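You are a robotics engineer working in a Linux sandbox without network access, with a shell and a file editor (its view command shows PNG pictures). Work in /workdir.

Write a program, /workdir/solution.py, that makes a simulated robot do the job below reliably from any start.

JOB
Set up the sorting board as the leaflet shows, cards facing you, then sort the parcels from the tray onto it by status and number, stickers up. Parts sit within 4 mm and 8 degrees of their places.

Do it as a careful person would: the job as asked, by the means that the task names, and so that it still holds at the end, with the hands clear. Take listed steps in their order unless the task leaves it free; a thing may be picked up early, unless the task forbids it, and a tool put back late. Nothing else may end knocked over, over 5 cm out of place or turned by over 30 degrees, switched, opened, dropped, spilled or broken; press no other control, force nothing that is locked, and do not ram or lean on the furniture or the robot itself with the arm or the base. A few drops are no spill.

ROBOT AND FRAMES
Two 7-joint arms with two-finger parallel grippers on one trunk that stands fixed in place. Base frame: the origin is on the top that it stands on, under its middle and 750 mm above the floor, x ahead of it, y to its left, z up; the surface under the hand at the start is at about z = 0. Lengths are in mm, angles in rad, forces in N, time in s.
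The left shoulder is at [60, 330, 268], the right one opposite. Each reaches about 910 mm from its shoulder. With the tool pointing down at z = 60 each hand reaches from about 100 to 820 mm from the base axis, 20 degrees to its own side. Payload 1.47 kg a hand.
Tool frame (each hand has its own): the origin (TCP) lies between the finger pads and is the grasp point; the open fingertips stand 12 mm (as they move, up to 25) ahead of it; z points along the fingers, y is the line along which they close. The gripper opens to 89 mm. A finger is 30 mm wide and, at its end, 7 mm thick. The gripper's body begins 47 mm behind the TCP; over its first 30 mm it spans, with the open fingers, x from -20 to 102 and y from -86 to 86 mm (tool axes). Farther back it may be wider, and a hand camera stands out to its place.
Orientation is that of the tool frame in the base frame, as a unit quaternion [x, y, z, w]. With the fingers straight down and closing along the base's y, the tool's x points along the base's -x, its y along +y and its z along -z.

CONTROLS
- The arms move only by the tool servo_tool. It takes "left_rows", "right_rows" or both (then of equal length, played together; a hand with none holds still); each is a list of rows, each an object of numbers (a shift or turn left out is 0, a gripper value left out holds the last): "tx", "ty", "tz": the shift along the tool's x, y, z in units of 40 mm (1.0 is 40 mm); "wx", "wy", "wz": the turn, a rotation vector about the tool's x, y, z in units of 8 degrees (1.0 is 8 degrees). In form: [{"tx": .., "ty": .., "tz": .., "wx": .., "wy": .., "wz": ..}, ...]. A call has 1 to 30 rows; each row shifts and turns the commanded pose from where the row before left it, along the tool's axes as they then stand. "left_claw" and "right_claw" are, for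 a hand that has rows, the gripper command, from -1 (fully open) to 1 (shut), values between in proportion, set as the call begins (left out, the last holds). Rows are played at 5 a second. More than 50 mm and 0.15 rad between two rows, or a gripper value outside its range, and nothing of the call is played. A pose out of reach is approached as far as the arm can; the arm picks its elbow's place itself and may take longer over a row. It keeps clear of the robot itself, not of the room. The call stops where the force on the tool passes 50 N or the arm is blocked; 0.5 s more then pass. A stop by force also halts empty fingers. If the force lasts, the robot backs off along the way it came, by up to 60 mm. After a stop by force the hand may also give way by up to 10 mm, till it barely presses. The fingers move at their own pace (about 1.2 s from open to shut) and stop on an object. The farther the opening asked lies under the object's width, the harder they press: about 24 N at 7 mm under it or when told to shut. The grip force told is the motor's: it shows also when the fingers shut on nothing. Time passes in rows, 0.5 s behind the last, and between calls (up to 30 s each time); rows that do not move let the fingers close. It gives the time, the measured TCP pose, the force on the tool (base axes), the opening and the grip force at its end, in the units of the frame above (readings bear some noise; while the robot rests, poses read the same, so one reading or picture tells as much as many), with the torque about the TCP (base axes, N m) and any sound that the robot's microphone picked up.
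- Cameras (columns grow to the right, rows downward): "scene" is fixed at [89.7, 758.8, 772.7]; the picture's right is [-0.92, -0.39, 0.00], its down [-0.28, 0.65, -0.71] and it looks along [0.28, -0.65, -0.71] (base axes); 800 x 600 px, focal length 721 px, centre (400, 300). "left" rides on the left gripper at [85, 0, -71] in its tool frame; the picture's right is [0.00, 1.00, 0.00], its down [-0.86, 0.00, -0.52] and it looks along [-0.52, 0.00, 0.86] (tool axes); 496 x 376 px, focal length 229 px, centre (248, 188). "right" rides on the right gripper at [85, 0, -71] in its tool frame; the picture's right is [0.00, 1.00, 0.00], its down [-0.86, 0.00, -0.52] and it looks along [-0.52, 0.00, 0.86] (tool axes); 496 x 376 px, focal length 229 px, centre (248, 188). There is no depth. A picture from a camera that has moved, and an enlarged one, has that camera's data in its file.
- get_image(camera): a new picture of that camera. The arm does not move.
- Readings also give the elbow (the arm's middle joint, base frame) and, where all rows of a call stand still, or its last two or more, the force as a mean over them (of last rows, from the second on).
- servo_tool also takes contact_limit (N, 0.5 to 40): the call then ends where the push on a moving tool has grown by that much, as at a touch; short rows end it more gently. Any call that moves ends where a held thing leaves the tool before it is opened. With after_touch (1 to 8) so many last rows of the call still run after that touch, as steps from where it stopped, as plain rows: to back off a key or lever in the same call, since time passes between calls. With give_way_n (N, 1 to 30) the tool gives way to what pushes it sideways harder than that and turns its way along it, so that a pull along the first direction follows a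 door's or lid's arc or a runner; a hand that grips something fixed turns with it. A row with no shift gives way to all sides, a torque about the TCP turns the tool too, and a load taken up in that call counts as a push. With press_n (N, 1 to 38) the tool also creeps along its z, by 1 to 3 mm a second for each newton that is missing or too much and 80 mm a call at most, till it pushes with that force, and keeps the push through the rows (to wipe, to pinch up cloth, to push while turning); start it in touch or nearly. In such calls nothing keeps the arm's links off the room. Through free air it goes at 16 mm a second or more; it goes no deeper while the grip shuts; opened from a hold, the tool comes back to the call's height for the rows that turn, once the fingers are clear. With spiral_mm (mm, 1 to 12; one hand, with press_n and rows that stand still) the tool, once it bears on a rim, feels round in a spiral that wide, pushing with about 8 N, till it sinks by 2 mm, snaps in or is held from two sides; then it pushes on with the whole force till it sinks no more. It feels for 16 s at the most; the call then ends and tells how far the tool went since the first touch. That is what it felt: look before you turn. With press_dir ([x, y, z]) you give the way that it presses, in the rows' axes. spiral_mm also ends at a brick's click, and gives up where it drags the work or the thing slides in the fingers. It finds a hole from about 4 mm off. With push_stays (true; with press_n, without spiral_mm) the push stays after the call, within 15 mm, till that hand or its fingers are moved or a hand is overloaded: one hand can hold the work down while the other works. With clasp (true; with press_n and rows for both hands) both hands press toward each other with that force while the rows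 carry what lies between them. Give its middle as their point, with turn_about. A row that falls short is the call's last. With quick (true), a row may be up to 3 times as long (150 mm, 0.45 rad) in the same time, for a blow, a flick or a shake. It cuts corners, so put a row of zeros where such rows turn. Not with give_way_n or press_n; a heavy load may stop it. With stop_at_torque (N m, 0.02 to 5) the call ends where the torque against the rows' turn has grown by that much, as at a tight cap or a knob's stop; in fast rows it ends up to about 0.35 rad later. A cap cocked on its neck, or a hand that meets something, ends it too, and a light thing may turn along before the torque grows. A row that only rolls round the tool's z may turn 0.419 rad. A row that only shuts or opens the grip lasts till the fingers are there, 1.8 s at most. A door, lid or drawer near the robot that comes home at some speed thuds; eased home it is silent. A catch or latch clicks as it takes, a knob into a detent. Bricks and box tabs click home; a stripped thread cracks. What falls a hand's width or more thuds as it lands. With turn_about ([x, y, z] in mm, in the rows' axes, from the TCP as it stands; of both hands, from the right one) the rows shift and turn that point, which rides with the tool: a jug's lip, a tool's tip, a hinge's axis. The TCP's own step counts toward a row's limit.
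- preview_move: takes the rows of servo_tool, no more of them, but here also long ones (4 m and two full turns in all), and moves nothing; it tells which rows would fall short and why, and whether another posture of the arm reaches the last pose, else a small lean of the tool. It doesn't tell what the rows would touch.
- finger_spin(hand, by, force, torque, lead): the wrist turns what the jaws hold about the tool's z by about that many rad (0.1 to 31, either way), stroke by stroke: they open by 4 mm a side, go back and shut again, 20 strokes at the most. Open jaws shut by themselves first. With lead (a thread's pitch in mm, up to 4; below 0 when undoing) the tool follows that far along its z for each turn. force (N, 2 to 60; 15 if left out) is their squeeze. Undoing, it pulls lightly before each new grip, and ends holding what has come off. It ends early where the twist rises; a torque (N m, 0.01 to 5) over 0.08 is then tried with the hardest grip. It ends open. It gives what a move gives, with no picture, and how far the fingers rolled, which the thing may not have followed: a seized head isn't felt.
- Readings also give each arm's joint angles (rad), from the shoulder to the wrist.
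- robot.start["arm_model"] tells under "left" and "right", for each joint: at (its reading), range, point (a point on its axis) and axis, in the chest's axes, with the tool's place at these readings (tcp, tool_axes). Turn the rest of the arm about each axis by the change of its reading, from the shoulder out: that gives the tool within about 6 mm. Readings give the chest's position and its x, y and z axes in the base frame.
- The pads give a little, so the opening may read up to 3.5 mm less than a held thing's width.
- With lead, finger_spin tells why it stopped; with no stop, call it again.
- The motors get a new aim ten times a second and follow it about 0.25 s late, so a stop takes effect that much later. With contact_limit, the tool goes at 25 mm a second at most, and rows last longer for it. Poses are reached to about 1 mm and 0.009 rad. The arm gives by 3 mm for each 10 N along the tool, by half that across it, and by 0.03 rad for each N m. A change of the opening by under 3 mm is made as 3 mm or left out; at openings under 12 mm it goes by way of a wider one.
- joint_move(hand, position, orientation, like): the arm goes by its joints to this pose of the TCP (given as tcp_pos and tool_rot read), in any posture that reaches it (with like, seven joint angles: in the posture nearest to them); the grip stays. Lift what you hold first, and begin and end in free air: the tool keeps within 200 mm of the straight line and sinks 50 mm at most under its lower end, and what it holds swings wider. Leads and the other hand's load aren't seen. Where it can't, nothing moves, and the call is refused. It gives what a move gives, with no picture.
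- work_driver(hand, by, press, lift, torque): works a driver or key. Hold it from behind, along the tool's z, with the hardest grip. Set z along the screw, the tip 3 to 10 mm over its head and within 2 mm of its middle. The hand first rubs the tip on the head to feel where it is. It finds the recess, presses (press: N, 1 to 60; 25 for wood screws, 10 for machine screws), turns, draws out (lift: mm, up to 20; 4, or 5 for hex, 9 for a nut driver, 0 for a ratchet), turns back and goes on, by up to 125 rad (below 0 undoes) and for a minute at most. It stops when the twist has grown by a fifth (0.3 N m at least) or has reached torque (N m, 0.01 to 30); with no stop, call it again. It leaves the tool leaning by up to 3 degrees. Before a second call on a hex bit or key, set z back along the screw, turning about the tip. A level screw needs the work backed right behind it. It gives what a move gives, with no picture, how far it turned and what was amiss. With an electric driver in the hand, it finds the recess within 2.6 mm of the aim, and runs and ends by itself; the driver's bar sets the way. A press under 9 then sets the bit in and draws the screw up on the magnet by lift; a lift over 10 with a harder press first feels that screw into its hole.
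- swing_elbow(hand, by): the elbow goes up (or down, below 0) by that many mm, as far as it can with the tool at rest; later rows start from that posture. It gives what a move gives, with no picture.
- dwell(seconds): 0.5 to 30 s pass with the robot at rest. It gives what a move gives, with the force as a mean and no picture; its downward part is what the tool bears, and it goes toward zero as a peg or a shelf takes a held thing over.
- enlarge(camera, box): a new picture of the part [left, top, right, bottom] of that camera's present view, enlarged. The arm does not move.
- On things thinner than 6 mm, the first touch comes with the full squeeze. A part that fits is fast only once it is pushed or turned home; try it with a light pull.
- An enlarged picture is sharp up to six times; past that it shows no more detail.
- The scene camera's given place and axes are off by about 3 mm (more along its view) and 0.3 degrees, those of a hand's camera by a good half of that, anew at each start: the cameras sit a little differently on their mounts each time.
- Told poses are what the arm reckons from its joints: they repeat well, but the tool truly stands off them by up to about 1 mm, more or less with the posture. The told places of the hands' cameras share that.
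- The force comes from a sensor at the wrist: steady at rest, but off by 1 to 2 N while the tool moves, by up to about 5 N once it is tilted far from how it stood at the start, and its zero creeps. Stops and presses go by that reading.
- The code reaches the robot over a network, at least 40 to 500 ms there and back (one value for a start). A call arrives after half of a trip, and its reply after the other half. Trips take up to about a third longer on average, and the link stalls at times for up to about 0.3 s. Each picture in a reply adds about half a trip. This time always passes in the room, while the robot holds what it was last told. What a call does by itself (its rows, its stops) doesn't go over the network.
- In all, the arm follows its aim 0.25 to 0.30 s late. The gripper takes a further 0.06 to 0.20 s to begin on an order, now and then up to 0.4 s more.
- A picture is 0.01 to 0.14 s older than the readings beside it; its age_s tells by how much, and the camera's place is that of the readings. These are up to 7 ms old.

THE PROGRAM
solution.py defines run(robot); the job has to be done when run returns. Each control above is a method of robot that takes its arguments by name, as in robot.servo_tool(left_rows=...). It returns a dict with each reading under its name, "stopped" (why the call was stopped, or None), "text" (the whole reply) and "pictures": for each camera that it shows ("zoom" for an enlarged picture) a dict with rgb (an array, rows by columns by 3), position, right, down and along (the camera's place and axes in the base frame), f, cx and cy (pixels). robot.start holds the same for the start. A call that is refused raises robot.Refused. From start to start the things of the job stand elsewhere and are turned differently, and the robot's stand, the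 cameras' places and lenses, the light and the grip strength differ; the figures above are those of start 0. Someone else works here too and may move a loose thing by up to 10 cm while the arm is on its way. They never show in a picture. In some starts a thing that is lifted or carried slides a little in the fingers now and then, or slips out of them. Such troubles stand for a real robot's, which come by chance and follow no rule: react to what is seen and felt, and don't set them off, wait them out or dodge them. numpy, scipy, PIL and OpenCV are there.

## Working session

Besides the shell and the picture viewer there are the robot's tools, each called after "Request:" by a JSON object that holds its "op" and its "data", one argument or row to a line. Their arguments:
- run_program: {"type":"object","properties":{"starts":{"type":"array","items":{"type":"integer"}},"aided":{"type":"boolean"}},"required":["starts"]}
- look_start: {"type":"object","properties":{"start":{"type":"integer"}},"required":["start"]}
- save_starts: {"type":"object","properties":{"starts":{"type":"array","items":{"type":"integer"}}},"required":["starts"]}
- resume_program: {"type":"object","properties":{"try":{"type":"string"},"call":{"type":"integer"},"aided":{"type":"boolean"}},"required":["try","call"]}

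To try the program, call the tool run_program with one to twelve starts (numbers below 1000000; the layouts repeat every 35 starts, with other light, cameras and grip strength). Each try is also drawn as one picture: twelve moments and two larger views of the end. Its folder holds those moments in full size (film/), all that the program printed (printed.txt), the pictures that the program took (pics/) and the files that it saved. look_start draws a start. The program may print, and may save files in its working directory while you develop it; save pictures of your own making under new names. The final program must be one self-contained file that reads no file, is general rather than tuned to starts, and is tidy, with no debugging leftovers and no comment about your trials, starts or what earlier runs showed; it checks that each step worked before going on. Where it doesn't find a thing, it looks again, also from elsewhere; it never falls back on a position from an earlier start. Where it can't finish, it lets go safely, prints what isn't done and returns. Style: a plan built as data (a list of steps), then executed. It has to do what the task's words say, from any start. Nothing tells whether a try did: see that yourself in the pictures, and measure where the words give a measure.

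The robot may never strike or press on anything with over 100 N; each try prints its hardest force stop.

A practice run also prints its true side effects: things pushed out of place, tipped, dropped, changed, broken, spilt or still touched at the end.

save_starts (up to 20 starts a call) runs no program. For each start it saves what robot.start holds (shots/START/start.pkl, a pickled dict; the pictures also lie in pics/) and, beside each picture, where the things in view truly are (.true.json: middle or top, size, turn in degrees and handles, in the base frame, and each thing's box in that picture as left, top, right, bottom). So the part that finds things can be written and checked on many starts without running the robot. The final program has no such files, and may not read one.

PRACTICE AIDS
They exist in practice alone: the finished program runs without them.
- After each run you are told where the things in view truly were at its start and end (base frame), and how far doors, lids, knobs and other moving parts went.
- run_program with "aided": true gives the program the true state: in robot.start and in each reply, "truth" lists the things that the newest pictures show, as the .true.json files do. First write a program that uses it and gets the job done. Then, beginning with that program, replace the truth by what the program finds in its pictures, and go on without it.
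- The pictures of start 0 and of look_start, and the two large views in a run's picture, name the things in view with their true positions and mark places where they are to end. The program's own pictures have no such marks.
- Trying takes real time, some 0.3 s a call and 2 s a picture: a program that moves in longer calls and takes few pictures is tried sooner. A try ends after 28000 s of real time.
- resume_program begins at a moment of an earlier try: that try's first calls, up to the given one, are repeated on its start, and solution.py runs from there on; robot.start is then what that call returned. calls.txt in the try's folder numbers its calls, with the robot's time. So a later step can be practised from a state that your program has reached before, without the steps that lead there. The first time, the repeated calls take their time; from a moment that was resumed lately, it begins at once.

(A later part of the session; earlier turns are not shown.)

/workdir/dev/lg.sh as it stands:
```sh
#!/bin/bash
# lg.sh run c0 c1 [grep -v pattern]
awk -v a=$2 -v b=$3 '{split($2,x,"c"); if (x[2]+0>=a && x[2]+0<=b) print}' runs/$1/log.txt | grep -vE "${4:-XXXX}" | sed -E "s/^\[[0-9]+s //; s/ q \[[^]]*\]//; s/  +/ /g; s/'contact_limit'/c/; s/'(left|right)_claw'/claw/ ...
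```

View /workdir/dev/a.png

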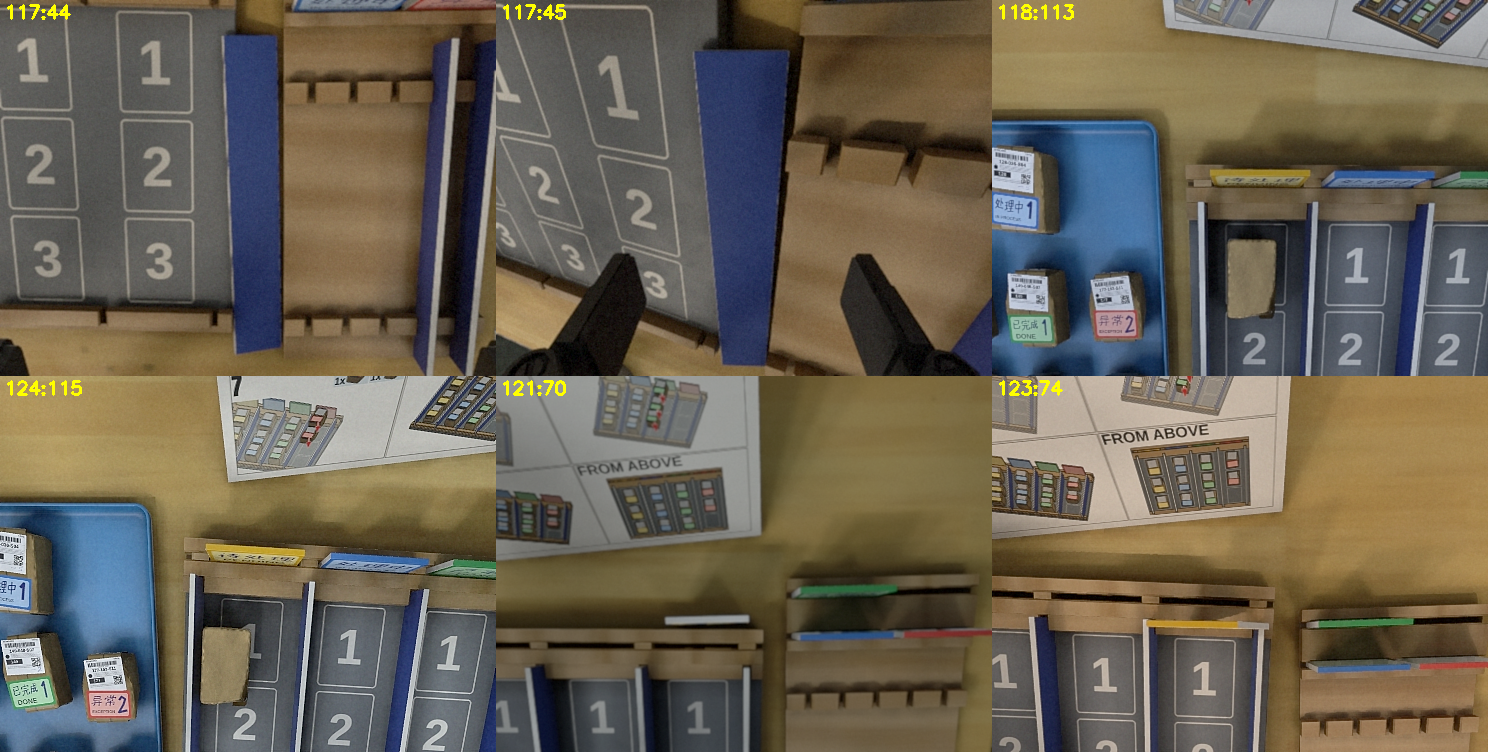

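```bash
cd /workdir && grep -E 'TRUTH lane card 5[34][0-9.]* -3' runs/027_start115/log.txt | cut -c1-70 | head; W=150 dev/lg.sh 027_start115 60 90 'TRUTH (small|lane|sorting)|\. j |claw' | grep -vE 'divider 33[0-9] -(25|28|3)' | head -40;  W=150 dev/lg.sh 027_start122 303 330 'TRUTH (small|short|sorting)|\. j |claw' | head -30
```

```text
[0s c0 p0]    TRUTH lane card 537.0 -338.0 43.0 -92.0 0 80.0 5.0 70.0
[126s c77 p27]    TRUTH lane card 537.0 -328.0 43.0 -92.0 0 80.0 5.0 7
[127s c78 p27]    TRUTH lane card 537.0 -323.0 43.0 -92.0 0 80.0 5.0 7
[130s c79 p27]    TRUTH lane card 537.0 -313.0 43.0 -92.0 0 80.0 5.0 7
[172s c106 p36]    TRUTH lane card 536.0 -313.0 43.0 -93.0 0 80.0 5.0 
[261s c155 p49]    TRUTH lane card 536.0 -312.0 43.0 -92.0 0 80.0 5.0 
[333s c202 p65]    TRUTH lane card 536.0 -310.0 43.0 -92.0 0 80.0 5.0 
c60 p20] pick divider <336.5 -217.4 52.8 177.8 0 0> <-53 0 -9 180 0 0> -> <337.1 -217.5 52.8 177.8 0 0>
c61 p20] . s r 5 <389.7 -219.5 140.3 -2.3 -0.1 -0.1> F [-0.1 0.2 0. ] w 4.80 23
c61 p20] TRUTH short divider 336 -217 128 -92 0 5 278 45
c62 p20] . s r 7 <371.9 -140.8 140.5 28 0 -0.4> F [-0.2 0.5 -0.3] w 0.00 20 heard: thud stopped in row 5 (right hand): the held thing left the tool; t
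c62 p20] TRUTH short divider 331 -191 30 -81 47 5 278 45
c64 p20] PRINT divider 1: stopped in row 5 (right hand): the held thing left the tool; the commanded pose is now the measured one
c64 p20] >> put divider 1
c65 p20] . s r 2 <371.7 -140.9 220.4 28 -0.1 -0.4> F [-0.6 0.2 -0.3] w 88.80 0
c68 p22] bfit <349.3 52.7 0 0.1 0 0> -> <348.9 52.7 0 0.1 0 0> [30 23 36 36] [30 23 36 36]
c69 p23] fit <335.9 252.7 59.3 0.1 0 0> -> (<344.2 249.9 60.1 1 0 0>, ([3 0 1 0]))
c69 p23] inspect divider 1 False board <348.9 52.7 0 0.1 0 0> sticker 
c73 p26] bfit <326.5 -192.1 25 5.5 0 0> -> <330.5 -191.9 30.7 5.4 2.9 44.5> [ 4 4 29 28] [ 4 4 29 28]
c73 p26] find divider -> (fallen divider, <330.5 -191.9 30.7 5.4 2.9 44.5>)
c73 p26] >> stand_up fallen divider <330.5 -191.9 30.7 5.4 2.9 44.5>
c73 p26] choose_grip fallen divider <330.5 -191.9 30.7 5.4 2.9 44.5> -> (0.90, right, <53 0 15.1 0 0 0>, 0)
c74 p26] . s r 9 <390.1 -239.4 134.7 5.4 3.1 44.3> F [-1.4 -1. -0.5] w 88.80 0
c75 p26] . s r 3 <390.8 -238.6 82.4 5.6 2.8 44.4> F [-1.9 1.4 3.7] w 88.50 0
c76 p27] bfit <330.5 -191.9 30.7 5.4 2.9 44.5> -> <330.9 -191.5 30.1 5.4 3.5 42.7> [ 4 4 29 20] [ 4 4 29 20]
c77 p27] TRUTH short divider 331 -185 32 -82 34 5 278 45
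c77 p27] TRUTH short divider 334 -276 31 -92 0 5 278 45
c77 p27] TRUTH short divider 335 -241 31 -92 8 5 278 45
c78 p27] . s r 2 <391.1 -233.5 78.4 5.4 3.2 42.8> F [-1. -2. 0.9] w 54.50 0
c78 p27] TRUTH short divider 331 -182 34 -83 25 5 278 45
c78 p27] TRUTH short divider 334 -271 31 -92 0 5 278 45
c78 p27] TRUTH short divider 335 -235 31 -92 8 5 278 45
c79 p27] . s r 24 {c: 6} <390.6 -224.7 68.4 5.1 3.6 42> F [-1.2 -1.7 -0.7] w 54.50 1 stopped in row 8 TOUCH
c79 p27] TRUTH short divider 331 -179 36 -84 8 5 278 45
c79 p27] TRUTH short divider 333 -297 31 -92 0 5 278 45
c79 p27] TRUTH short divider 334 -264 31 -92 8 5 278 45
c79 p27] TRUTH short divider 335 -226 31 -92 8 5 278 45
c79 p27] >> make_room fallen divider <330.9 -191.5 30.1 5.4 3.5 42.7> <53 0 15.1 0 0 0>
c80 p27] . s r 4 <388.9 -225.7 220.6 5.5 3.5 42.6> F [-1.4 -0.3 -0.3] w 54.50 0
c80 p27] TRUTH short divider 333 -296 31 -92 0 5 278 45
c80 p27] TRUTH short divider 334 -261 31 -92 0 5 278 45
c80 p27] TRUTH short divider 335 -226 31 -92 7 5 278 45
c85 p29] . s r 8 <330 -191.5 134.8 2.4 0 -0.3> F [0.1 0.1 0. ] w 22.50 0
c86 p29] . s r 3 <330.5 -191.5 84.6 1.8 0.1 0.3> F [-0.1 0.2 0.3] w 22.50 0
c87 p29] . s r 6 {c: 6} <331 -190.7 84.2 1.8 0.1 0.3> F [-0.2 0.1 1. ] w 22.50 0 stopped in row 3 TOUCH
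c87 p29] TRUTH short divider 332 -179 36 -84 8 5 278 45
c87 p29] lower <330.9 -191.5 54.1 2.2 0 0> 8 -> 30.08
c303 p89] . s r 7 <325.6 -96.8 316.6 -179.9 0.1 -44.9> F [ 0.3 -0.3 0.2] w 80.40 0
c305 p89] >> put_back yellow card <343.1 9.6 84.3 -92 0 0>
c306 p89] . s l 19 <340.3 -13.9 165.3 -91.5 0.5 0.3> F [-0.2 0.3 -0.2] w 4.30 26
c306 p89] TRUTH lane card 341 10 138 -91 179 80 5 70
c307 p90] bfit <342.9 11 173.7 -91.8 0.4 0.3> -> <341.3 5.8 162 -91.7 10.5 0.4> [0 3 8 8] [1 3 8 8]
c307 p90] in_hand yellow card <-25 2 8.2 -0.4 -0.1 0> -> NONE
c308 p90] . s l 15 {c: 6} <341.5 -15.4 99.1 -91.9 0 -0.2> F [-0.3 0.2 -0.3] w 4.30 26
c308 p90] TRUTH lane card 342 9 71 -92 180 80 5 70
c309 p90] . s l 22 {c: 4} <340 -15.3 76.8 -91.6 0.1 0.2> F [0.1 0.5 0.5] w 4.30 26 stopped in row 18 TOUCH
c309 p90] TRUTH lane card 341 8 49 -92 180 80 5 70
c309 p90] lower <340.4 -15.3 76 -91.6 0.1 0> 23 -> 0.77
c310 p90] TRUTH lane card 341 9 49 -92 180 80 5 70
c311 p90] . s l 3 <339.6 -14.8 135.2 -91.6 0 0.2> F [-0.2 0.3 -0.1] w 22.10 0
c312 p90] PRINT yellow card: it had fallen over
c312 p90] >> put yellow card
c313 p90] . s l 2 <339.4 -14.9 219.3 -91.6 -0.2 0.3> F [-0.8 0.1 0. ] w 88.80 0
c316 p92] bfit <356.8 59.2 0 -2 0 0> -> <357.4 57.7 -0.2 -2.2 0 0> [39 31 47 36] [42 35 80 63]
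c317 p93] fit <508.2 201.9 84.3 87.8 0 0> -> (<515.4 202.1 85 91.8 0 0>, ([0 0 0 6]))
c317 p93] inspect yellow card False board <357.4 57.7 0 -2.2 0 0> sticker 
c321 p96] bfit <587 14.4 25 0 0 0> -> <577.5 20.4 48.1 89.3 7.1 27.1> [ 2 10 12 2] [ 2 10 12 2]
c322 p97] fit <345.9 8.2 78 -90 0 0> -> (<342.7 8.3 65.2 -91.7 0 0>, ([ 1 3 0 24]))
c326 p100] fit <345.8 9.2 78 -91.2 0 0> -> (<341.1 6.8 56.3 -91.7 0 0>, ([ 1 3 0 24]))
c330 p103] bfit <584.9 10 25 90 0 0> -> <581.6 1 32.6 177.3 -26.2 6> [11 5 4 10] [11 5 4 10]
```

```bash
cd /workdir; ls; ls dev dev/src; wc -l dev/src/*; cat dev/mk.sh
```

```text
__pycache__
dev
pics
runs
shots
solution.py
start0
dev:
a.png
b.png
cal1.py
drop.py
ed.py
held.py
k.py
lg.sh
lib0.py
list.py
m0.png
m12.png
m18.png
m6.png
meas1.py
meas2.py
mk.sh
mont.py
mp.py
off.py
pics.py
pr.sh
r.py
res.py
slides.py
slips.py
src
st.py
t1.py
t2.py
t3.py
t4.py
t_reach.py
t_survey.py
trace.py
v.py

dev/src:
00_head.py
05_const.py
10_geom.py
20_view.py
30_board.py
40_parts.py
45_fallen.py
50_arm.py
60_job.py
   16 dev/src/00_head.py
   23 dev/src/05_const.py
   49 dev/src/10_geom.py
  272 dev/src/20_view.py
   63 dev/src/30_board.py
  212 dev/src/40_parts.py
   66 dev/src/45_fallen.py
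  165 dev/src/50_arm.py
  400 dev/src/60_job.py
 1266 total
#!/bin/bash
cd /workdir; cat dev/src/*.py "$@" > solution.py; python3 -m py_compile solution.py && wc -l solution.py
```

```bash
cd /workdir; cat dev/src/00_head.py dev/src/05_const.py dev/src/10_geom.py dev/src/20_view.py
```

```text
"""Sets up the sorting board and sorts the parcels onto it."""

from dataclasses import dataclass, replace
from functools import lru_cache
from itertools import product
from typing import Callable

import cv2
import numpy as np
from scipy.ndimage import gaussian_filter1d
from scipy.optimize import least_squares
from scipy.spatial.transform import Rotation


class Trouble(Exception):
    """Something didn't go as it should."""


# ---------------------------------------------------------------- the kit (mm)

# The board's frame lies under its middle, with x toward the card rail.
BOARD_HALF = (160.0, 215.0)
MAT_Z = 14.3
BOX = (77.0, 59.0)
ROW_X = (72.0, -12.0, -96.0)
LANE_Y = (150.0, 50.0, -50.0, -150.0)
DIVIDER_X, DIVIDER_Y = -12.8, (200.0, 100.0, 0.0, -100.0, -200.0)
CARD_X = 145.0
RAIL_Z = 32.0
RACK_Z = 8.0
TRAY_Z = 3.0
STICKER = (23.1, 38.2)
STICKER_TO_END, LABEL_TO_END = 17.7, 3.7
MAT_COLOUR = np.array([0.96, 1.01, 1.03])
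STATUSES = ("yellow", "blue", "green", "red")
HUES = {"yellow": 47, "blue": 214, "green": 128, "red": 2, "navy": 232}
DIGITS = (((0.3, 0.2), (0.62, 0.0), (0.5, 1.0)),
          ((0.1, 0.25), (0.4, 0.0), (0.8, 0.05), (0.92, 0.3), (0.0, 1.0), (1.0, 0.98)),
          ((0.15, 0.05), (0.9, 0.0), (0.5, 0.42), (0.95, 0.65), (0.65, 0.98), (0.0, 0.95)))

# ---------------------------------------------------------------- poses

def frame(x=0.0, y=0.0, z=0.0, yaw=0.0, pitch=0.0, roll=0.0):
    """A pose as a 4 x 4 matrix, from mm and degrees."""
    pose = np.eye(4)
    pose[:3, :3] = Rotation.from_euler("ZYX", [yaw, pitch, roll], degrees=True).as_matrix()
    pose[:3, 3] = x, y, z
    return pose


def inverse(pose):
    return np.linalg.inv(pose)


def apply(pose, points):
    return np.asarray(points, float) @ pose[:3, :3].T + pose[:3, 3]


def yaw_of(pose):
    """The heading of a pose, taken from its y axis so that pitch leaves it alone."""
    return np.degrees(np.arctan2(-pose[0, 1], pose[1, 1]))


def tilt_of(pose):
    return np.degrees(np.arccos(np.clip(pose[2, 2], -1, 1)))


def wrap(degrees):
    return (degrees + 180) % 360 - 180


def gap(a, b):
    """How far two poses lie apart: mm and degrees."""
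    turn = Rotation.from_matrix(a[:3, :3].T @ b[:3, :3]).magnitude()
    return np.linalg.norm(a[:3, 3] - b[:3, 3]), np.degrees(turn)


def at_height(pose, z):
    return frame(z=z - pose[2, 3]) @ pose


def upright(pose):
    return frame(*pose[:3, 3], yaw=yaw_of(pose))


def grid(xs, ys, z=0.0):
    return np.stack(np.broadcast_arrays(np.asarray(xs)[:, None], np.asarray(ys)[None, :], z), -1)


# ---------------------------------------------------------------- pictures

@dataclass(eq=False)
class View:
    """A picture with the pose (axes right, down, along) and the lens of its camera."""
    rgb: np.ndarray
    pose: np.ndarray
    f: float
    centre: np.ndarray

    @classmethod
    def of(cls, picture, mount=np.eye(4), balance=1.0):
        pose = frame(*picture["position"])
        axes = np.column_stack([picture["right"], picture["down"], picture["along"]])
        pose[:3, :3] = Rotation.from_matrix(axes).as_matrix()
        rgb = (np.asarray(picture["rgb"]) * balance).astype(np.float32)
        return cls(rgb, pose @ mount, picture["f"], np.array([picture["cx"], picture["cy"]]))

    @property
    def origin(self):
        return self.pose[:3, 3]

    def project(self, points):
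        local = apply(inverse(self.pose), points)
        return self.centre + self.f * local[..., :2] / np.maximum(local[..., 2:], 1.0)

    def sample(self, points):
        """The colours seen toward these points; NaN outside the picture."""
        pixels = np.clip(self.project(points) - 0.5, -99, 9999).astype(np.float32)
        flat = pixels.reshape(len(pixels), -1, 2)
        colours = cv2.remap(self.rgb, flat, None, cv2.INTER_LINEAR, borderValue=(np.nan,) * 3)
        return colours.reshape(*pixels.shape[:-1], 3)

    def cast(self, points, plane):
        """Where the lines of sight through these points meet the xy plane of a pose."""
        rays = np.asarray(points) - self.origin
        return self.origin + rays * ((plane[:3, 3] - self.origin) @ plane[:3, 2] / (rays @ plane[:3, 2]))[..., None]


class Chart:
    """A view redrawn to scale on the xy plane of a pose: rows run along x, columns along y."""

    def __init__(self, view, plane, half_x, half_y, pitch):
        self.plane, self.pitch, self.corner = plane, pitch, -np.array([half_x, half_y], float)
        points = grid(np.arange(-half_x, half_x + 1e-6, pitch), np.arange(-half_y, half_y + 1e-6, pitch))
        colours = view.sample(apply(plane, points))
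        self.seen = np.isfinite(colours[..., 0])
        self.rgb = np.nan_to_num(colours)

    def pose_at(self, row, column, yaw=0.0):
        return self.plane @ frame(*(self.corner + self.pitch * np.array([row, column])), yaw=yaw)

    def blobs(self, mask, least_area):
        """Each patch of a mask as a rectangle: pose (x lengthwise), length, width, how full it is."""
        for contour in cv2.findContours(mask.astype(np.uint8), cv2.RETR_LIST, cv2.CHAIN_APPROX_SIMPLE)[0]:
            if -cv2.contourArea(contour, oriented=True) * self.pitch ** 2 < least_area:
                continue
            corners = cv2.boxPoints(cv2.minAreaRect(contour))[:, ::-1]
            short, long = sorted((corners[1] - corners[0], corners[2] - corners[1]), key=np.linalg.norm)
            length, width = np.linalg.norm(long), np.linalg.norm(short)
            pose = self.pose_at(*corners.mean(0), np.degrees(np.arctan2(long[1], long[0])))
            full = cv2.contourArea(cv2.convexHull(contour)) / (length * width)
            yield pose, (length + 1) * self.pitch, (width + 1) * self.pitch, full

    def rectangles(self, level, lengths, widths, fullness):
        """The rectangles of a size within these bounds in which a level stands above its surroundings."""
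        level = np.log(cv2.GaussianBlur(level, (0, 0), 0.7) + 12)
        groups = []
        for threshold in np.arange(level.min() + 0.05, level.max(), 0.07):
            for pose, length, width, full in self.blobs(level > threshold, 0.4 * lengths[0] * widths[0]):
                if lengths[0] < length < lengths[1] and widths[0] < width < widths[1] and full > fullness:
                    group = next((g for g in groups if gap(g[0], pose)[0] < 15), None)
                    if group is None:
                        groups.append([pose])
                    else:
                        group.append(pose)
        return [group[len(group) // 2] for group in groups]


def paleness(rgb):
    """High on white and pastel, low on dark or strong colours."""
    return rgb.min(-1)


def whiteness(rgb):
    """The same, and low on wood too."""
    return np.clip(2 * rgb[..., 2] - rgb[..., 0], 0.4 * paleness(rgb), paleness(rgb))


def greyness(rgb):
    """High on black and white alike, low on cardboard."""
    return 255 * (rgb[..., 2] + 8) / (rgb[..., 0] + 8)


def tint(rgb, colour):
    """How strongly this colour shows; 0 on greys and on other hues."""
    plane = (rgb @ np.exp(2j * np.pi / 3 * np.arange(3))) * np.exp(-1j * np.radians(HUES[colour]))
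    return np.maximum(plane.real - np.abs(plane.imag), 0)


def purity(rgb, colour):
    """The same, whatever the light."""
    return tint(rgb, colour) / (rgb.max(-1) + 1)


def digit_scores(ink, width, height, stroke):
    """How well a 1, a 2 and a 3 of this size in pixels match somewhere in a chart of ink."""
    page = np.ascontiguousarray(ink[::-1, ::-1], np.float32)
    size = np.array([width + 2.2 * stroke, height + 2 * stroke]).astype(int)
    scores = np.zeros(len(DIGITS))
    for (index, digit), wide, tall, slant in product(enumerate(DIGITS), (0.85, 1.1), (0.92, 1.04), (-0.1, 0, 0.1)):
        points = (np.array(digit) - 0.5) @ [[width * wide, 0], [height * slant, height * tall]] + size / 2
        stencil = np.zeros(size[::-1], np.float32)
        cv2.polylines(stencil, [np.round(points).astype(np.int32)], False, 1.0, stroke)
        stencil = cv2.GaussianBlur(stencil, (0, 0), stroke / 4)
        scores[index] = max(scores[index], cv2.matchTemplate(page, stencil, cv2.TM_CCOEFF_NORMED).max())
    return scores


@dataclass
class Lines:
    """Short pieces of straight line on a thing: middles, directions across and along."""
    points: np.ndarray
    across: np.ndarray
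    along: np.ndarray

    @classmethod
    def rectangle(cls, length, width, spacing, margin):
        """The outline of a rectangle, with the cross directions pointing outward."""
        pieces = []
        for (out, side, half, span), sign in product(((0, 1, length / 2, width), (1, 0, width / 2, length)), (-1, 1)):
            across, along = sign * np.eye(3)[out], np.eye(3)[side]
            end = max(span / 2 - margin, 0.5)
            pieces += [(across * half + along * at, across, along)
                       for at in np.linspace(-end, end, max(3, int(2 * end / spacing) + 1))]
        return cls(*map(np.array, zip(*pieces)))

    @classmethod
    def join(cls, many):
        return cls(*(np.concatenate(arrays) for arrays in zip(*((m.points, m.across, m.along) for m in many))))

    def moved(self, pose):
        return Lines(apply(pose, self.points), self.across @ pose[:3, :3].T, self.along @ pose[:3, :3].T)

    def per_side(self):
        """How many pieces face toward +x, -x, +y and -y."""
        return (self.across @ np.array([[1, -1, 0, 0], [0, 0, 1, -1], [0, 0, 0, 0]]) > 0.7).sum(0)

    def __getitem__(self, chosen):
        return Lines(self.points[chosen], self.across[chosen], self.along[chosen])

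    def __len__(self):
        return len(self.points)


@dataclass
class Sighting:
    """Pieces of line on a thing, and the lines of sight along which a camera saw them."""
    lines: Lines
    camera: np.ndarray
    rays: np.ndarray

    def misses(self, pose, mount=np.eye(4)):
        """By how many mm each line of sight passes its line, were the thing at this pose."""
        camera = inverse(pose) @ self.camera @ mount
        normals = np.cross(self.rays @ camera[:3, :3].T, self.lines.along)
        return ((self.lines.points - camera[:3, 3]) * normals).sum(1) / np.linalg.norm(normals, axis=1)

    def agreeing(self, pose, within):
        good = np.abs(self.misses(pose)) < within
        return Sighting(self.lines[good], self.camera, self.rays[good])


PROBE_STEP = 0.1


@dataclass
class Marks:
    """Lines on a thing, the score by which they are recognised, and the length of each piece."""
    lines: Lines
    score: Callable
    run: float

    def moved(self, pose, every=1):
        return replace(self, lines=self.lines[::every].moved(pose))

    def facing(self, direction, least):
        """Those of the marks that face this way, by at least this cosine."""
        return replace(self, lines=self.lines[self.lines.across @ direction > least])

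    def probe(self, view, pose, reach):
        """Searches across each piece, up to `reach` mm along x and y, for the place that scores best."""
        reaches = np.abs(self.lines.across[:, :2]) @ np.broadcast_to(reach, 2)
        offsets = np.arange(-reaches.max() - 3, reaches.max() + 3.01, PROBE_STEP)
        placed = self.lines.moved(pose)
        across = placed.points[:, None] + offsets[:, None] * placed.across[:, None]
        strips = across[:, :, None] + np.linspace(-0.5, 0.5, 7)[:, None] * self.run * placed.along[:, None, None]
        scores = np.nan_to_num(self.score(view.sample(strips).mean(2)), nan=-1)
        scores[np.abs(offsets) > reaches[:, None]] = -1
        rows, best = np.arange(len(self.lines)), scores.argmax(1)
        before, peak, after = (scores[rows, best + shift] for shift in (-1, 0, 1))
        found = (peak > 0) & (before > -1) & (after > -1)
        fraction = 0.5 * (after - before) / (2 * peak - before - after + 1e-9)
        points = across[rows, best] + PROBE_STEP * fraction[:, None] * placed.across
        return Sighting(self.lines[found], view.pose, apply(inverse(view.pose), points[found]))


def smoothed(profiles, mm, order=0):
    return gaussian_filter1d(profiles, mm / PROBE_STEP, axis=1, order=order, truncate=3) / PROBE_STEP ** order


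def beside(profiles, mm):
    return np.roll(profiles, -round(mm / PROBE_STEP), axis=1)


def white_line(colours):
    level = smoothed(np.log(colours.mean(-1) + 5), 0.5)
    before, after = beside(level, -2.5), beside(level, 2.5)
    height = level - (before + after) / 2
    return np.where(np.abs(before - after) < 0.7 * height, height - 0.1, -0.5)


def falling(level_of, least):
    """Scores the edge where a level falls off outward, by at least this share of itself."""
    def score(colours):
        level = smoothed(level_of(colours), 0.2)
        inside, outside = beside(level, -1.0), beside(level, 1.0)
        slope = np.linalg.norm(smoothed(colours, 0.2, order=1), axis=-1) * (smoothed(level, 0.2, order=1) < 0)
        return slope * (inside - outside) * (inside - outside > least * (inside + 10))
    return score


def panel_edge(colour):
    """Scores the edge where a pale panel first gives way to a border of this colour."""
    def score(colours):
        pale, pure = smoothed(paleness(colours), 0.3), smoothed(purity(colours, colour), 0.3)
        on_panel = beside(pale, -1.0) > 0.82 * np.fmax.accumulate(pale, axis=1)
        at_border = beside(pure, 1.0) > 1.15 * beside(np.fmax.accumulate(pure, axis=1), -1.0)
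        return falling(paleness, 0.15)(colours) * on_panel * at_border
    return score


def fit(view, pose, many_marks, reaches, slack):
    """The pose at which a view shows these marks, and the sightings that bear it out.

    The slack says how freely x, y, z, yaw, pitch and roll may differ from the pose expected.
    """
    slack, change = np.asarray(slack, float), np.zeros(6)

    def changed(by):
        return pose @ frame(*(by * slack))

    def errors(by):
        return np.concatenate([sighting.misses(changed(by)) for sighting in sightings] + [0.1 * by])

    for reach in reaches:
        sightings = [marks.probe(view, changed(change), reach) for marks in many_marks]
        for loss in ("soft_l1", "cauchy"):
            change = least_squares(errors, change, loss=loss, f_scale=0.3, max_nfev=25, xtol=1e-3, ftol=1e-4).x
    return changed(change), [sighting.agreeing(changed(change), 0.6) for sighting in sightings]


def support(sightings):
    """How many pieces of line that face toward +x, -x, +y and -y were seen."""
    return sum(sighting.lines.per_side() for sighting in sightings)


def best_fit(view, poses, many_marks, reaches, slack):
    """Of the fits that start at these poses, the one that is best borne out."""
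    fits = [fit(view, pose, many_marks, reaches, slack) for pose in poses]
    return max(fits, key=lambda result: np.sqrt(support(result[1])).sum())
```

```bash
cd /workdir; cat dev/src/60_job.py
```

```text
# ---------------------------------------------------------------- the plan

@dataclass(eq=False)
class Step:
    """Put this part at this place, which is the middle of its underside in the board's frame."""
    label: str
    part: Part
    place: np.ndarray


def make_plan():
    """The leaflet's steps in its order: dividers, cards, then the parcels lane by lane."""
    lanes = list(zip(STATUSES, (3, 3, 3, 2), LANE_Y))
    plan = [Step(f"divider {index + 1}", Divider(), frame(DIVIDER_X, y, MAT_Z)) for index, y in enumerate(DIVIDER_Y)]
    plan += [Step(f"{colour} card", Card(colour), frame(CARD_X, y, MAT_Z, yaw=90)) for colour, _, y in lanes]
    plan += [Step(f"{colour} parcel {row + 1}", Parcel(colour, row + 1), frame(ROW_X[row], y, MAT_Z))
             for colour, count, y in lanes for row in range(count)]
    return plan


# ---------------------------------------------------------------- carrying it out

SURVEY_Z, REST_Z = 480.0, 360.0
CLEAR_Z = 105.0
FINGER_REACH = 30.0
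MEETING = frame(350, 0, 220)
UNSEATED = 8.0
AIMED_FOR, ALLOWED = 2.8, 3.6
ATTEMPTS = 8
STATIONS = np.array(list(product((410, 560), range(-480, 481, 160))))


class Job:
    def __init__(self, robot, plan):
        self.robot, self.plan = robot, plan
        self.left, self.right = self.arms = Arm(robot, "left"), Arm(robot, "right")
        self.arm = self.left
        self.board = frame(400, np.clip((self.left.pose[1, 3] + self.right.pose[1, 3]) / 2, -190, 0))
        self.placed = {}
        self.first_seen = {}
        self.last_seen = None
        self.held = None

    def use(self, arm):
        """Makes this the working arm; the other one gets out of its way."""
        if arm is not self.arm:
            self.park(self.arm)
            self.arm = arm

    def park(self, arm):
        """Takes an arm to its own side, but not beyond the tray or the rack."""
        arm.swing_to(frame(350, np.clip(arm.sign * 450, *self.board[1, 3] + np.array([-560, 560])), REST_Z))

    def look_down_on(self, x, y, z=SURVEY_Z, pitch=-16):
        views = [eye(x, y, z, pitch + change) for change in (0, -8, 8, -15, 15)]
        self.arm.swing_to(min(views, key=self.arm.strain))
        return self.arm.panorama()

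    def surveys(self, hint):
        """Views of the table from above, from the likeliest place outward."""
        stations = STATIONS + (0, self.board[1, 3])
        first = np.clip(hint, stations.min(0), stations.max(0))
        for x, y in [first] + sorted(stations, key=lambda station: np.linalg.norm(station - first)):
            if self.arm.sign * y < -150:
                self.use(self.left if y > 0 else self.right)
            yield self.look_down_on(x, y)

    def board_guesses(self, view):
        """Where the board may be, judging by its print or by a parcel that is on it."""
        yield search_board(view)
        for step, pose in self.placed.items():
            if isinstance(step.part, Parcel):
                yield from (upright(seen @ inverse(pose)) for seen in self.sightings(step.part, view, view.origin))

    def find_board(self):
        for view in self.surveys(self.board[:2, 3]):
            for guess in self.board_guesses(view):
                if guess is not None and (self.track_board(view, guess, in_each_part=12) or self.track_board(
                        self.look_down_on(max(guess[0, 3], 370), guess[1, 3]), guess, in_each_part=12)):
                    return
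        raise Trouble("the board isn't to be seen")

    def track_board(self, view, guess, least=18, in_each_part=0):
        """Brings the board's pose up to date, if a view shows enough lines near a guess, also by lane and by row."""
        parts = [step.part.marks.moved(pose, every=2 if isinstance(step.part, Divider) else 4)
                 for step, pose in self.placed.items() if not isinstance(step.part, Card)]
        guesses = [at_height(guess, 0) @ frame(x) for x in (0, -5, 5)]
        board, sightings = best_fit(view, guesses, [PRINT] + parts, (3.0, 1.0), FLAT_ON_TABLE)
        ahead, behind, left, right = support(sightings)
        xs, ys, _ = Lines.join([sighting.lines for sighting in sightings]).points.T
        counts = [(np.abs(xs - x) < 42).sum() for x in ROW_X] + [(np.abs(ys - y) < 42).sum() for y in LANE_Y]
        if min(ahead + behind, left + right) < least or min(counts) < in_each_part:
            return False
        self.board = upright(at_height(board, 0))
        return True

    def calibrate(self, arm):
        self.use(arm)
        self.find_board()
        views = []
        for z, turn in ((210, 0), (210, 70), (125, 70), (125, 0), (125, -70), (210, -70)):
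            spot = frame(*self.board[:2, 3], z)
            self.use(arm)
            arm.travel(spot @ frame(yaw=arm.bearing(spot) + turn), CLEAR_Z + FINGER_REACH)
            views.append(arm.look())
        mount, self.board = camera_mount(views, self.board)
        arm.mount, arm.balance = arm.mount @ mount, arm.balance * white_balance(views[0], self.board)

    def clear_arms(self):
        for arm in 2 * sorted(self.arms, key=lambda arm: -arm.sign * arm.pose[1, 3]):
            self.park(arm)

    def sightings(self, part, view, near):
        """The poses at which a view shows the part, nearest first."""
        for rough in sorted(part.spot(view), key=lambda pose: np.linalg.norm(pose[:2, 3] - near[:2])):
            if all(gap(rough, self.board @ pose)[0] > 15 for step, pose in self.placed.items() if step.part is not part):
                pose = part.recognise(self.arm.look_at(part.corners(rough, 20)), rough)
                if pose is not None:
                    yield pose

    def find(self, part):
        """The part in the guise in which it is seen, upright or fallen, and its pose."""
        guises = [part, Fallen(part)] if isinstance(part, Plate) else [part]
        hint, near = (400, self.board[1, 3] + (400 if isinstance(part, Parcel) else -340)), self.board[:2, 3]
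        if self.last_seen is not None:
            guises, hint, near = guises[::-1], self.last_seen, self.last_seen
        for view in self.surveys(hint):
            for guise in guises:
                for pose in self.sightings(guise, view, near):
                    if not isinstance(guise, Card) or self.is_solid(guise, pose):
                        self.first_seen.setdefault(part, pose)
                        self.last_seen = pose[:2, 3]
                        return guise, pose
        raise Trouble(f"no {part.name} is to be seen")

    def is_solid(self, part, pose):
        """Whether a step to the side leaves the part at its pose, which a line drawn in the leaflet doesn't."""
        arm, before = self.arm, self.arm.pose
        asides = [frame(*by * pose[:3, 0]) @ before for by in (-90, 90)]
        arm.move(min(asides, key=lambda aside: arm.strain(aside) + 0.01 * abs(aside[1, 3] - pose[1, 3])), settle=2)
        again = part.recognise(arm.look_at(part.corners(pose, 20)), pose)
        if again is not None and gap(again, pose)[0] < 6:
            return True
        arm.move(before, settle=2)
        return False

    def obstacles(self):
        things = [(rail, rail.place) for rail in RAILS] + [(step.part, pose) for step, pose in self.placed.items()]
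        return [(thing, self.board @ pose) for thing, pose in things]

    def choose_grip(self, step, pose):
        """The least effort, and the arm, the hand's pose on the part and the part's way round that it takes."""
        part, options = step.part, []
        for arm, yaw, lean, turn in product(self.arms, (0, 180), part.leans, part.symmetries):
            grip = frame(yaw=yaw) @ part.grip(pose, lean)
            top = frame(z=part.height, yaw=turn)
            hands = [pose @ grip, self.board @ step.place @ top @ grip]
            strain = max(arm.strain(frame(z=z) @ hand) for hand in hands for z in (0, 90))
            twist = max(abs(arm.twist(hand)) for hand in hands)
            effort = strain + 0.3 * abs(lean) + 0.02 * twist + 2 * (arm is not self.arm)
            points = apply(hands[0], hand_points(part.opening))
            effort += sum((thing.distances(at, points) < 2).sum() for thing, at in self.obstacles())
            options.append((effort, arm, grip, turn))
        return min(options, key=lambda option: option[0])

    def holds(self, part):
        least, most = part.held_widths
        return least < self.arm.reading("gripper_width") < most and self.arm.reading("finger_force") > 1.5

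    def pick(self, part, pose, grip):
        """Takes hold of the part, and tells where it then is."""
        arm = self.arm
        arm.travel(pose @ frame(z=60) @ grip, CLEAR_Z + FINGER_REACH)
        pose = part.pinpoint(arm.look_at(part.corners(pose, 20)), pose)
        if pose is None:
            raise Trouble(f"the {part.name} isn't where it was")
        if isinstance(part, Parcel):
            on_board = (np.abs(inverse(self.board) @ pose)[:2, 3] < BOARD_HALF).all()
            part.height = pose[2, 3] - (MAT_Z if on_board else TRAY_Z)
        arm.set_fingers(part.opening)
        arm.move_exactly(pose @ frame(z=part.approach) @ grip, within=1.8)
        if arm.move(pose @ grip, step=part.pace, touch=6):
            if gap(arm.pose, pose @ grip)[0] > 12:
                if not isinstance(part, Plate):
                    self.make_room(part, pose, grip)
                raise Trouble("the fingers met something")
            arm.move(arm.pose @ frame(z=tip_length(part.width) - tip_length(part.opening)))
        arm.set_fingers(part.shut)
        if not self.holds(part):
            raise Trouble(f"the fingers missed the {part.name}")
        self.held = inverse(arm.pose) @ pose
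        if isinstance(part, Parcel):
            part.opening = arm.reading("gripper_width") + part.release
        return pose

    def make_room(self, part, pose, grip):
        """Slides a part, with the fingertips on its top, to where there is room for the fingers."""
        arm, view = self.arm, self.look_down_on(*pose[:2, 3])
        others = self.obstacles() + [(step.part, seen) for step in self.plan if step not in self.placed
                                     for seen in step.part.spot(view) if gap(seen, pose)[0] > 25]
        outline = apply(pose @ frame(z=-part.height), Lines.rectangle(part.length, part.width, 3, 0).points)
        sides = np.outer((-1, 1), part.opening / 2 + np.arange(3, 16, 4)).ravel()
        fingers = apply(pose, grid(grip[0, 3] + np.arange(-15, 16, 3), sides, -part.height))

        def room(points):
            return min(other.distances(seen, points).min() for other, seen in others)

        def merit(shift):
            squeeze = min(room(outline + shift * share) for share in (0.3, 0.6, 1))
            return min(room(fingers + shift), 8) + 2 * min(squeeze, 0) - 0.1 * np.linalg.norm(shift)

        shifts = [apply(frame(yaw=yaw), (length, 0, 0)) for yaw in range(0, 360, 15) for length in range(6, 49, 6)]
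        pressing = frame(*pose[:3, 3], yaw=yaw_of(pose @ grip)) @ frame(z=tip_length(0))
        arm.set_fingers(22)
        arm.travel(pressing @ frame(z=30), CLEAR_Z + FINGER_REACH)
        if abs(self.lower(pressing, 8)) < 6 + tilt_of(pose) / 2:
            arm.move(frame(*max(shifts, key=merit)) @ arm.pose, step=2.5, press_n=6)

    def measure_held(self, part):
        arm = self.arm
        self.last_seen = (arm.pose @ self.held)[:2, 3]
        held = part.in_hand(arm.look_at(part.corners(arm.pose @ self.held, 12)), arm.pose, self.held)
        if not self.holds(part):
            raise Trouble(f"the {part.name} has left the fingers")
        if held is not None:
            self.held = held

    def lower(self, seat, start):
        """Feels its way down to the hand pose `seat`, from this far above, and tells how far short it stops."""
        arm = self.arm
        if not arm.move(frame(z=start) @ seat, step=5, touch=6):
            arm.move(frame(z=-7) @ seat, step=1.5, touch=4)
        return arm.pose[2, 3] - seat[2, 3]

    def hover(self, part, pose):
        """Carries the held part to above this pose, clear of all that is on the board."""
        self.arm.rise((at_height(self.arm.pose @ self.held, CLEAR_Z + part.height) @ inverse(self.held))[2, 3], step=20)
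        self.arm.move(at_height(pose, CLEAR_Z + part.height) @ inverse(self.held), step=20, settle=2)

    def set_down(self, step, turn):
        """Brings the held part home to its place, as the height at which it stops confirms."""
        arm, part = self.arm, step.part

        def seat(x=0.0, y=0.0, z=0.0):
            return self.board @ step.place @ frame(x, y, z + part.height, turn) @ inverse(self.held)

        for x, y in part.nudges:
            for lookout in (seat(*part.lookout), self.board @ frame(60, yaw=yaw_of(inverse(self.board) @ seat()))):
                self.hover(part, upright(lookout @ self.held))
                if self.track_board(arm.look(), self.board, least=12):
                    break
            else:
                raise Trouble("the board isn't where it was")
            self.hover(part, seat() @ self.held)
            self.measure_held(part)
            arm.move_exactly(seat(x, y, 62), within=1.8)
            if self.lower(seat(x, y), 9 if isinstance(part, Parcel) else 23) < UNSEATED:
                return
            if isinstance(part, Divider):
                self.gauge(seat(0, 9, RAIL_Z - MAT_Z))
        raise Trouble(f"the {part.name} doesn't go down into its place")

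    def gauge(self, on_rails):
        """Levels a divider on top of the rails, which also shows how far it has slid down in the fingers."""
        arm = self.arm
        arm.travel(frame(z=50) @ on_rails, on_rails[2, 3] + 50, step=20)
        if arm.move(frame(z=-7) @ on_rails, step=2, touch=11):
            self.held = frame(z=on_rails[2, 3] - arm.pose[2, 3]) @ self.held

    def put_back(self, part, pose):
        self.hover(part, pose)
        self.measure_held(part)
        self.lower(pose @ inverse(self.held), 23)

    def let_go(self, part):
        arm = self.arm
        if arm.reading("gripper_width") < part.held_widths[1]:
            arm.set_fingers(arm.reading("gripper_width") + part.release)
        if self.held is not None:
            self.last_seen, self.held = (arm.pose @ self.held)[:2, 3], None
        arm.rise(CLEAR_Z + FINGER_REACH, step=20)
        arm.set_fingers(FULL_OPENING)

    def hand_over(self, fallen):
        """Has the other hand take a fallen plate by its top edge, whichever that is; tells whether it did."""
        giver, plate = self.arm, fallen.plate
        taker = self.left if giver is self.right else self.right
        giver.rise(MEETING[2, 3], step=20)
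        for turn in (0, 180):
            offered = MEETING @ frame(roll=-45 * giver.sign) @ frame(z=fallen.height / 2, yaw=turn)
            giver.move(offered @ inverse(self.held), step=20)
            self.measure_held(fallen)
            top = MEETING @ frame(roll=-45 * taker.sign) @ frame(z=plate.height / 2, yaw=turn + 180 - yaw_of(self.held))
            self.arm = taker
            try:
                self.pick(plate, top, frame(fallen.offset, 0, -8))
            except Trouble:
                taker.back_off(plate.release, 80)
                self.use(giver)
            else:
                giver.back_off(fallen.release, 120)
                self.park(giver)
                return True
        return False

    def waiting_place(self, part):
        """Where a plate can be stood, or a fallen one laid, for a moment: in the board's frame, like a place."""
        plate = part.plate if isinstance(part, Fallen) else part
        lane = min(LANE_Y, key=lambda y: abs(apply(self.board, (0, y, 0))[1]) + 0.1 * abs(y))
        if isinstance(plate, Divider):
            return frame(DIVIDER_X, lane, RAIL_Z)
        if part is plate:
            return frame(ROW_X[1], lane, MAT_Z, yaw=90)
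        rack = np.median([pose for seen, pose in self.first_seen.items() if isinstance(seen, Divider)], axis=0)
        return inverse(self.board) @ frame(*rack[:2, 3], RACK_Z)

    def stand_up(self, fallen, pose):
        """Stands a fallen plate on the board; a card that can be had only by its ends is laid in the open first."""
        ways = [(fallen, pose)]
        if fallen.length < FULL_OPENING:
            ways.append((Fallen(fallen.plate, crosswise=True), pose @ frame(yaw=90)))
        options = [(*self.choose_grip(Step(part.name, part, self.waiting_place(part)), at), part, at) for part, at in ways]
        _, arm, grip, _, part, pose = min(options, key=lambda option: option[0] + 10 * option[4].crosswise)
        self.use(arm)
        try:
            self.pick(part, pose, grip)
            if not part.crosswise and self.hand_over(part):
                part = part.plate
            tops = [self.board @ self.waiting_place(part) @ frame(z=part.height, yaw=yaw) for yaw in (0, 180)]
            self.put_back(part, min(tops, key=lambda top: abs(self.arm.twist(top @ inverse(self.held)))))
        finally:
            self.let_go(part)

    def inspect(self, step, tolerance):
        """Looks whether the step's part sits in its place, to within so many mm."""
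        part, goal = step.part, step.place @ frame(z=step.part.height)
        self.placed.pop(step, None)
        viewpoint = goal @ frame(*part.viewpoint)
        while not self.track_board(self.look_down_on(*(self.board @ viewpoint)[:2, 3], 400, -24), self.board):
            before = self.board
            self.find_board()
            if gap(before, self.board)[0] < 3:
                raise Trouble("the board can't be made out")
        pose = part.recognise(self.arm.look_at(part.corners(self.board @ goal, 20)), self.board @ goal)
        if pose is None or not part.sits(inverse(self.board @ goal) @ pose, tolerance):
            return False
        self.placed[step], self.last_seen = inverse(self.board) @ pose, None
        return True

    def put(self, step):
        part = step.part
        if self.last_seen is not None and self.inspect(step, AIMED_FOR):
            return
        guise, pose = self.find(part)
        if guise is not part:
            self.stand_up(guise, pose)
            raise Trouble("it had fallen over")
        _, arm, grip, turn = self.choose_grip(step, pose)
        self.use(arm)
        try:
            pose = self.pick(part, pose, grip)
            self.set_down(step, turn)
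        except Trouble:
            if self.held is not None and self.holds(part):
                self.put_back(part, pose)
            raise
        finally:
            self.let_go(part)
        if not self.inspect(step, AIMED_FOR):
            raise Trouble("it doesn't sit in its place")

    def check(self, step):
        if not self.inspect(step, ALLOWED):
            self.last_seen = (self.board @ step.place)[:2, 3]
            self.put(step)

    def persist(self, label, action, *arguments):
        """Tries an action till it goes through, and tells whether it did."""
        for _ in range(ATTEMPTS):
            try:
                action(*arguments)
                return True
            except (Trouble, self.robot.Refused) as trouble:
                print(f"{label}: {trouble}")
        return False

    def execute(self):
        agenda = [("making room", self.clear_arms)]
        agenda += [(f"{arm.side} camera", self.calibrate, arm) for arm in self.arms]
        agenda += [(step.label, action, step) for action in (self.put, self.check) for step in self.plan]
        finished = all(self.persist(*item) for item in agenda)
        self.persist("clearing the hands", self.clear_arms)
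        undone = [step.label for step in self.plan if step not in self.placed]
        print("Done." if finished else "Not done: " + ", ".join(undone))


def run(robot):
    Job(robot, make_plan()).execute()
```

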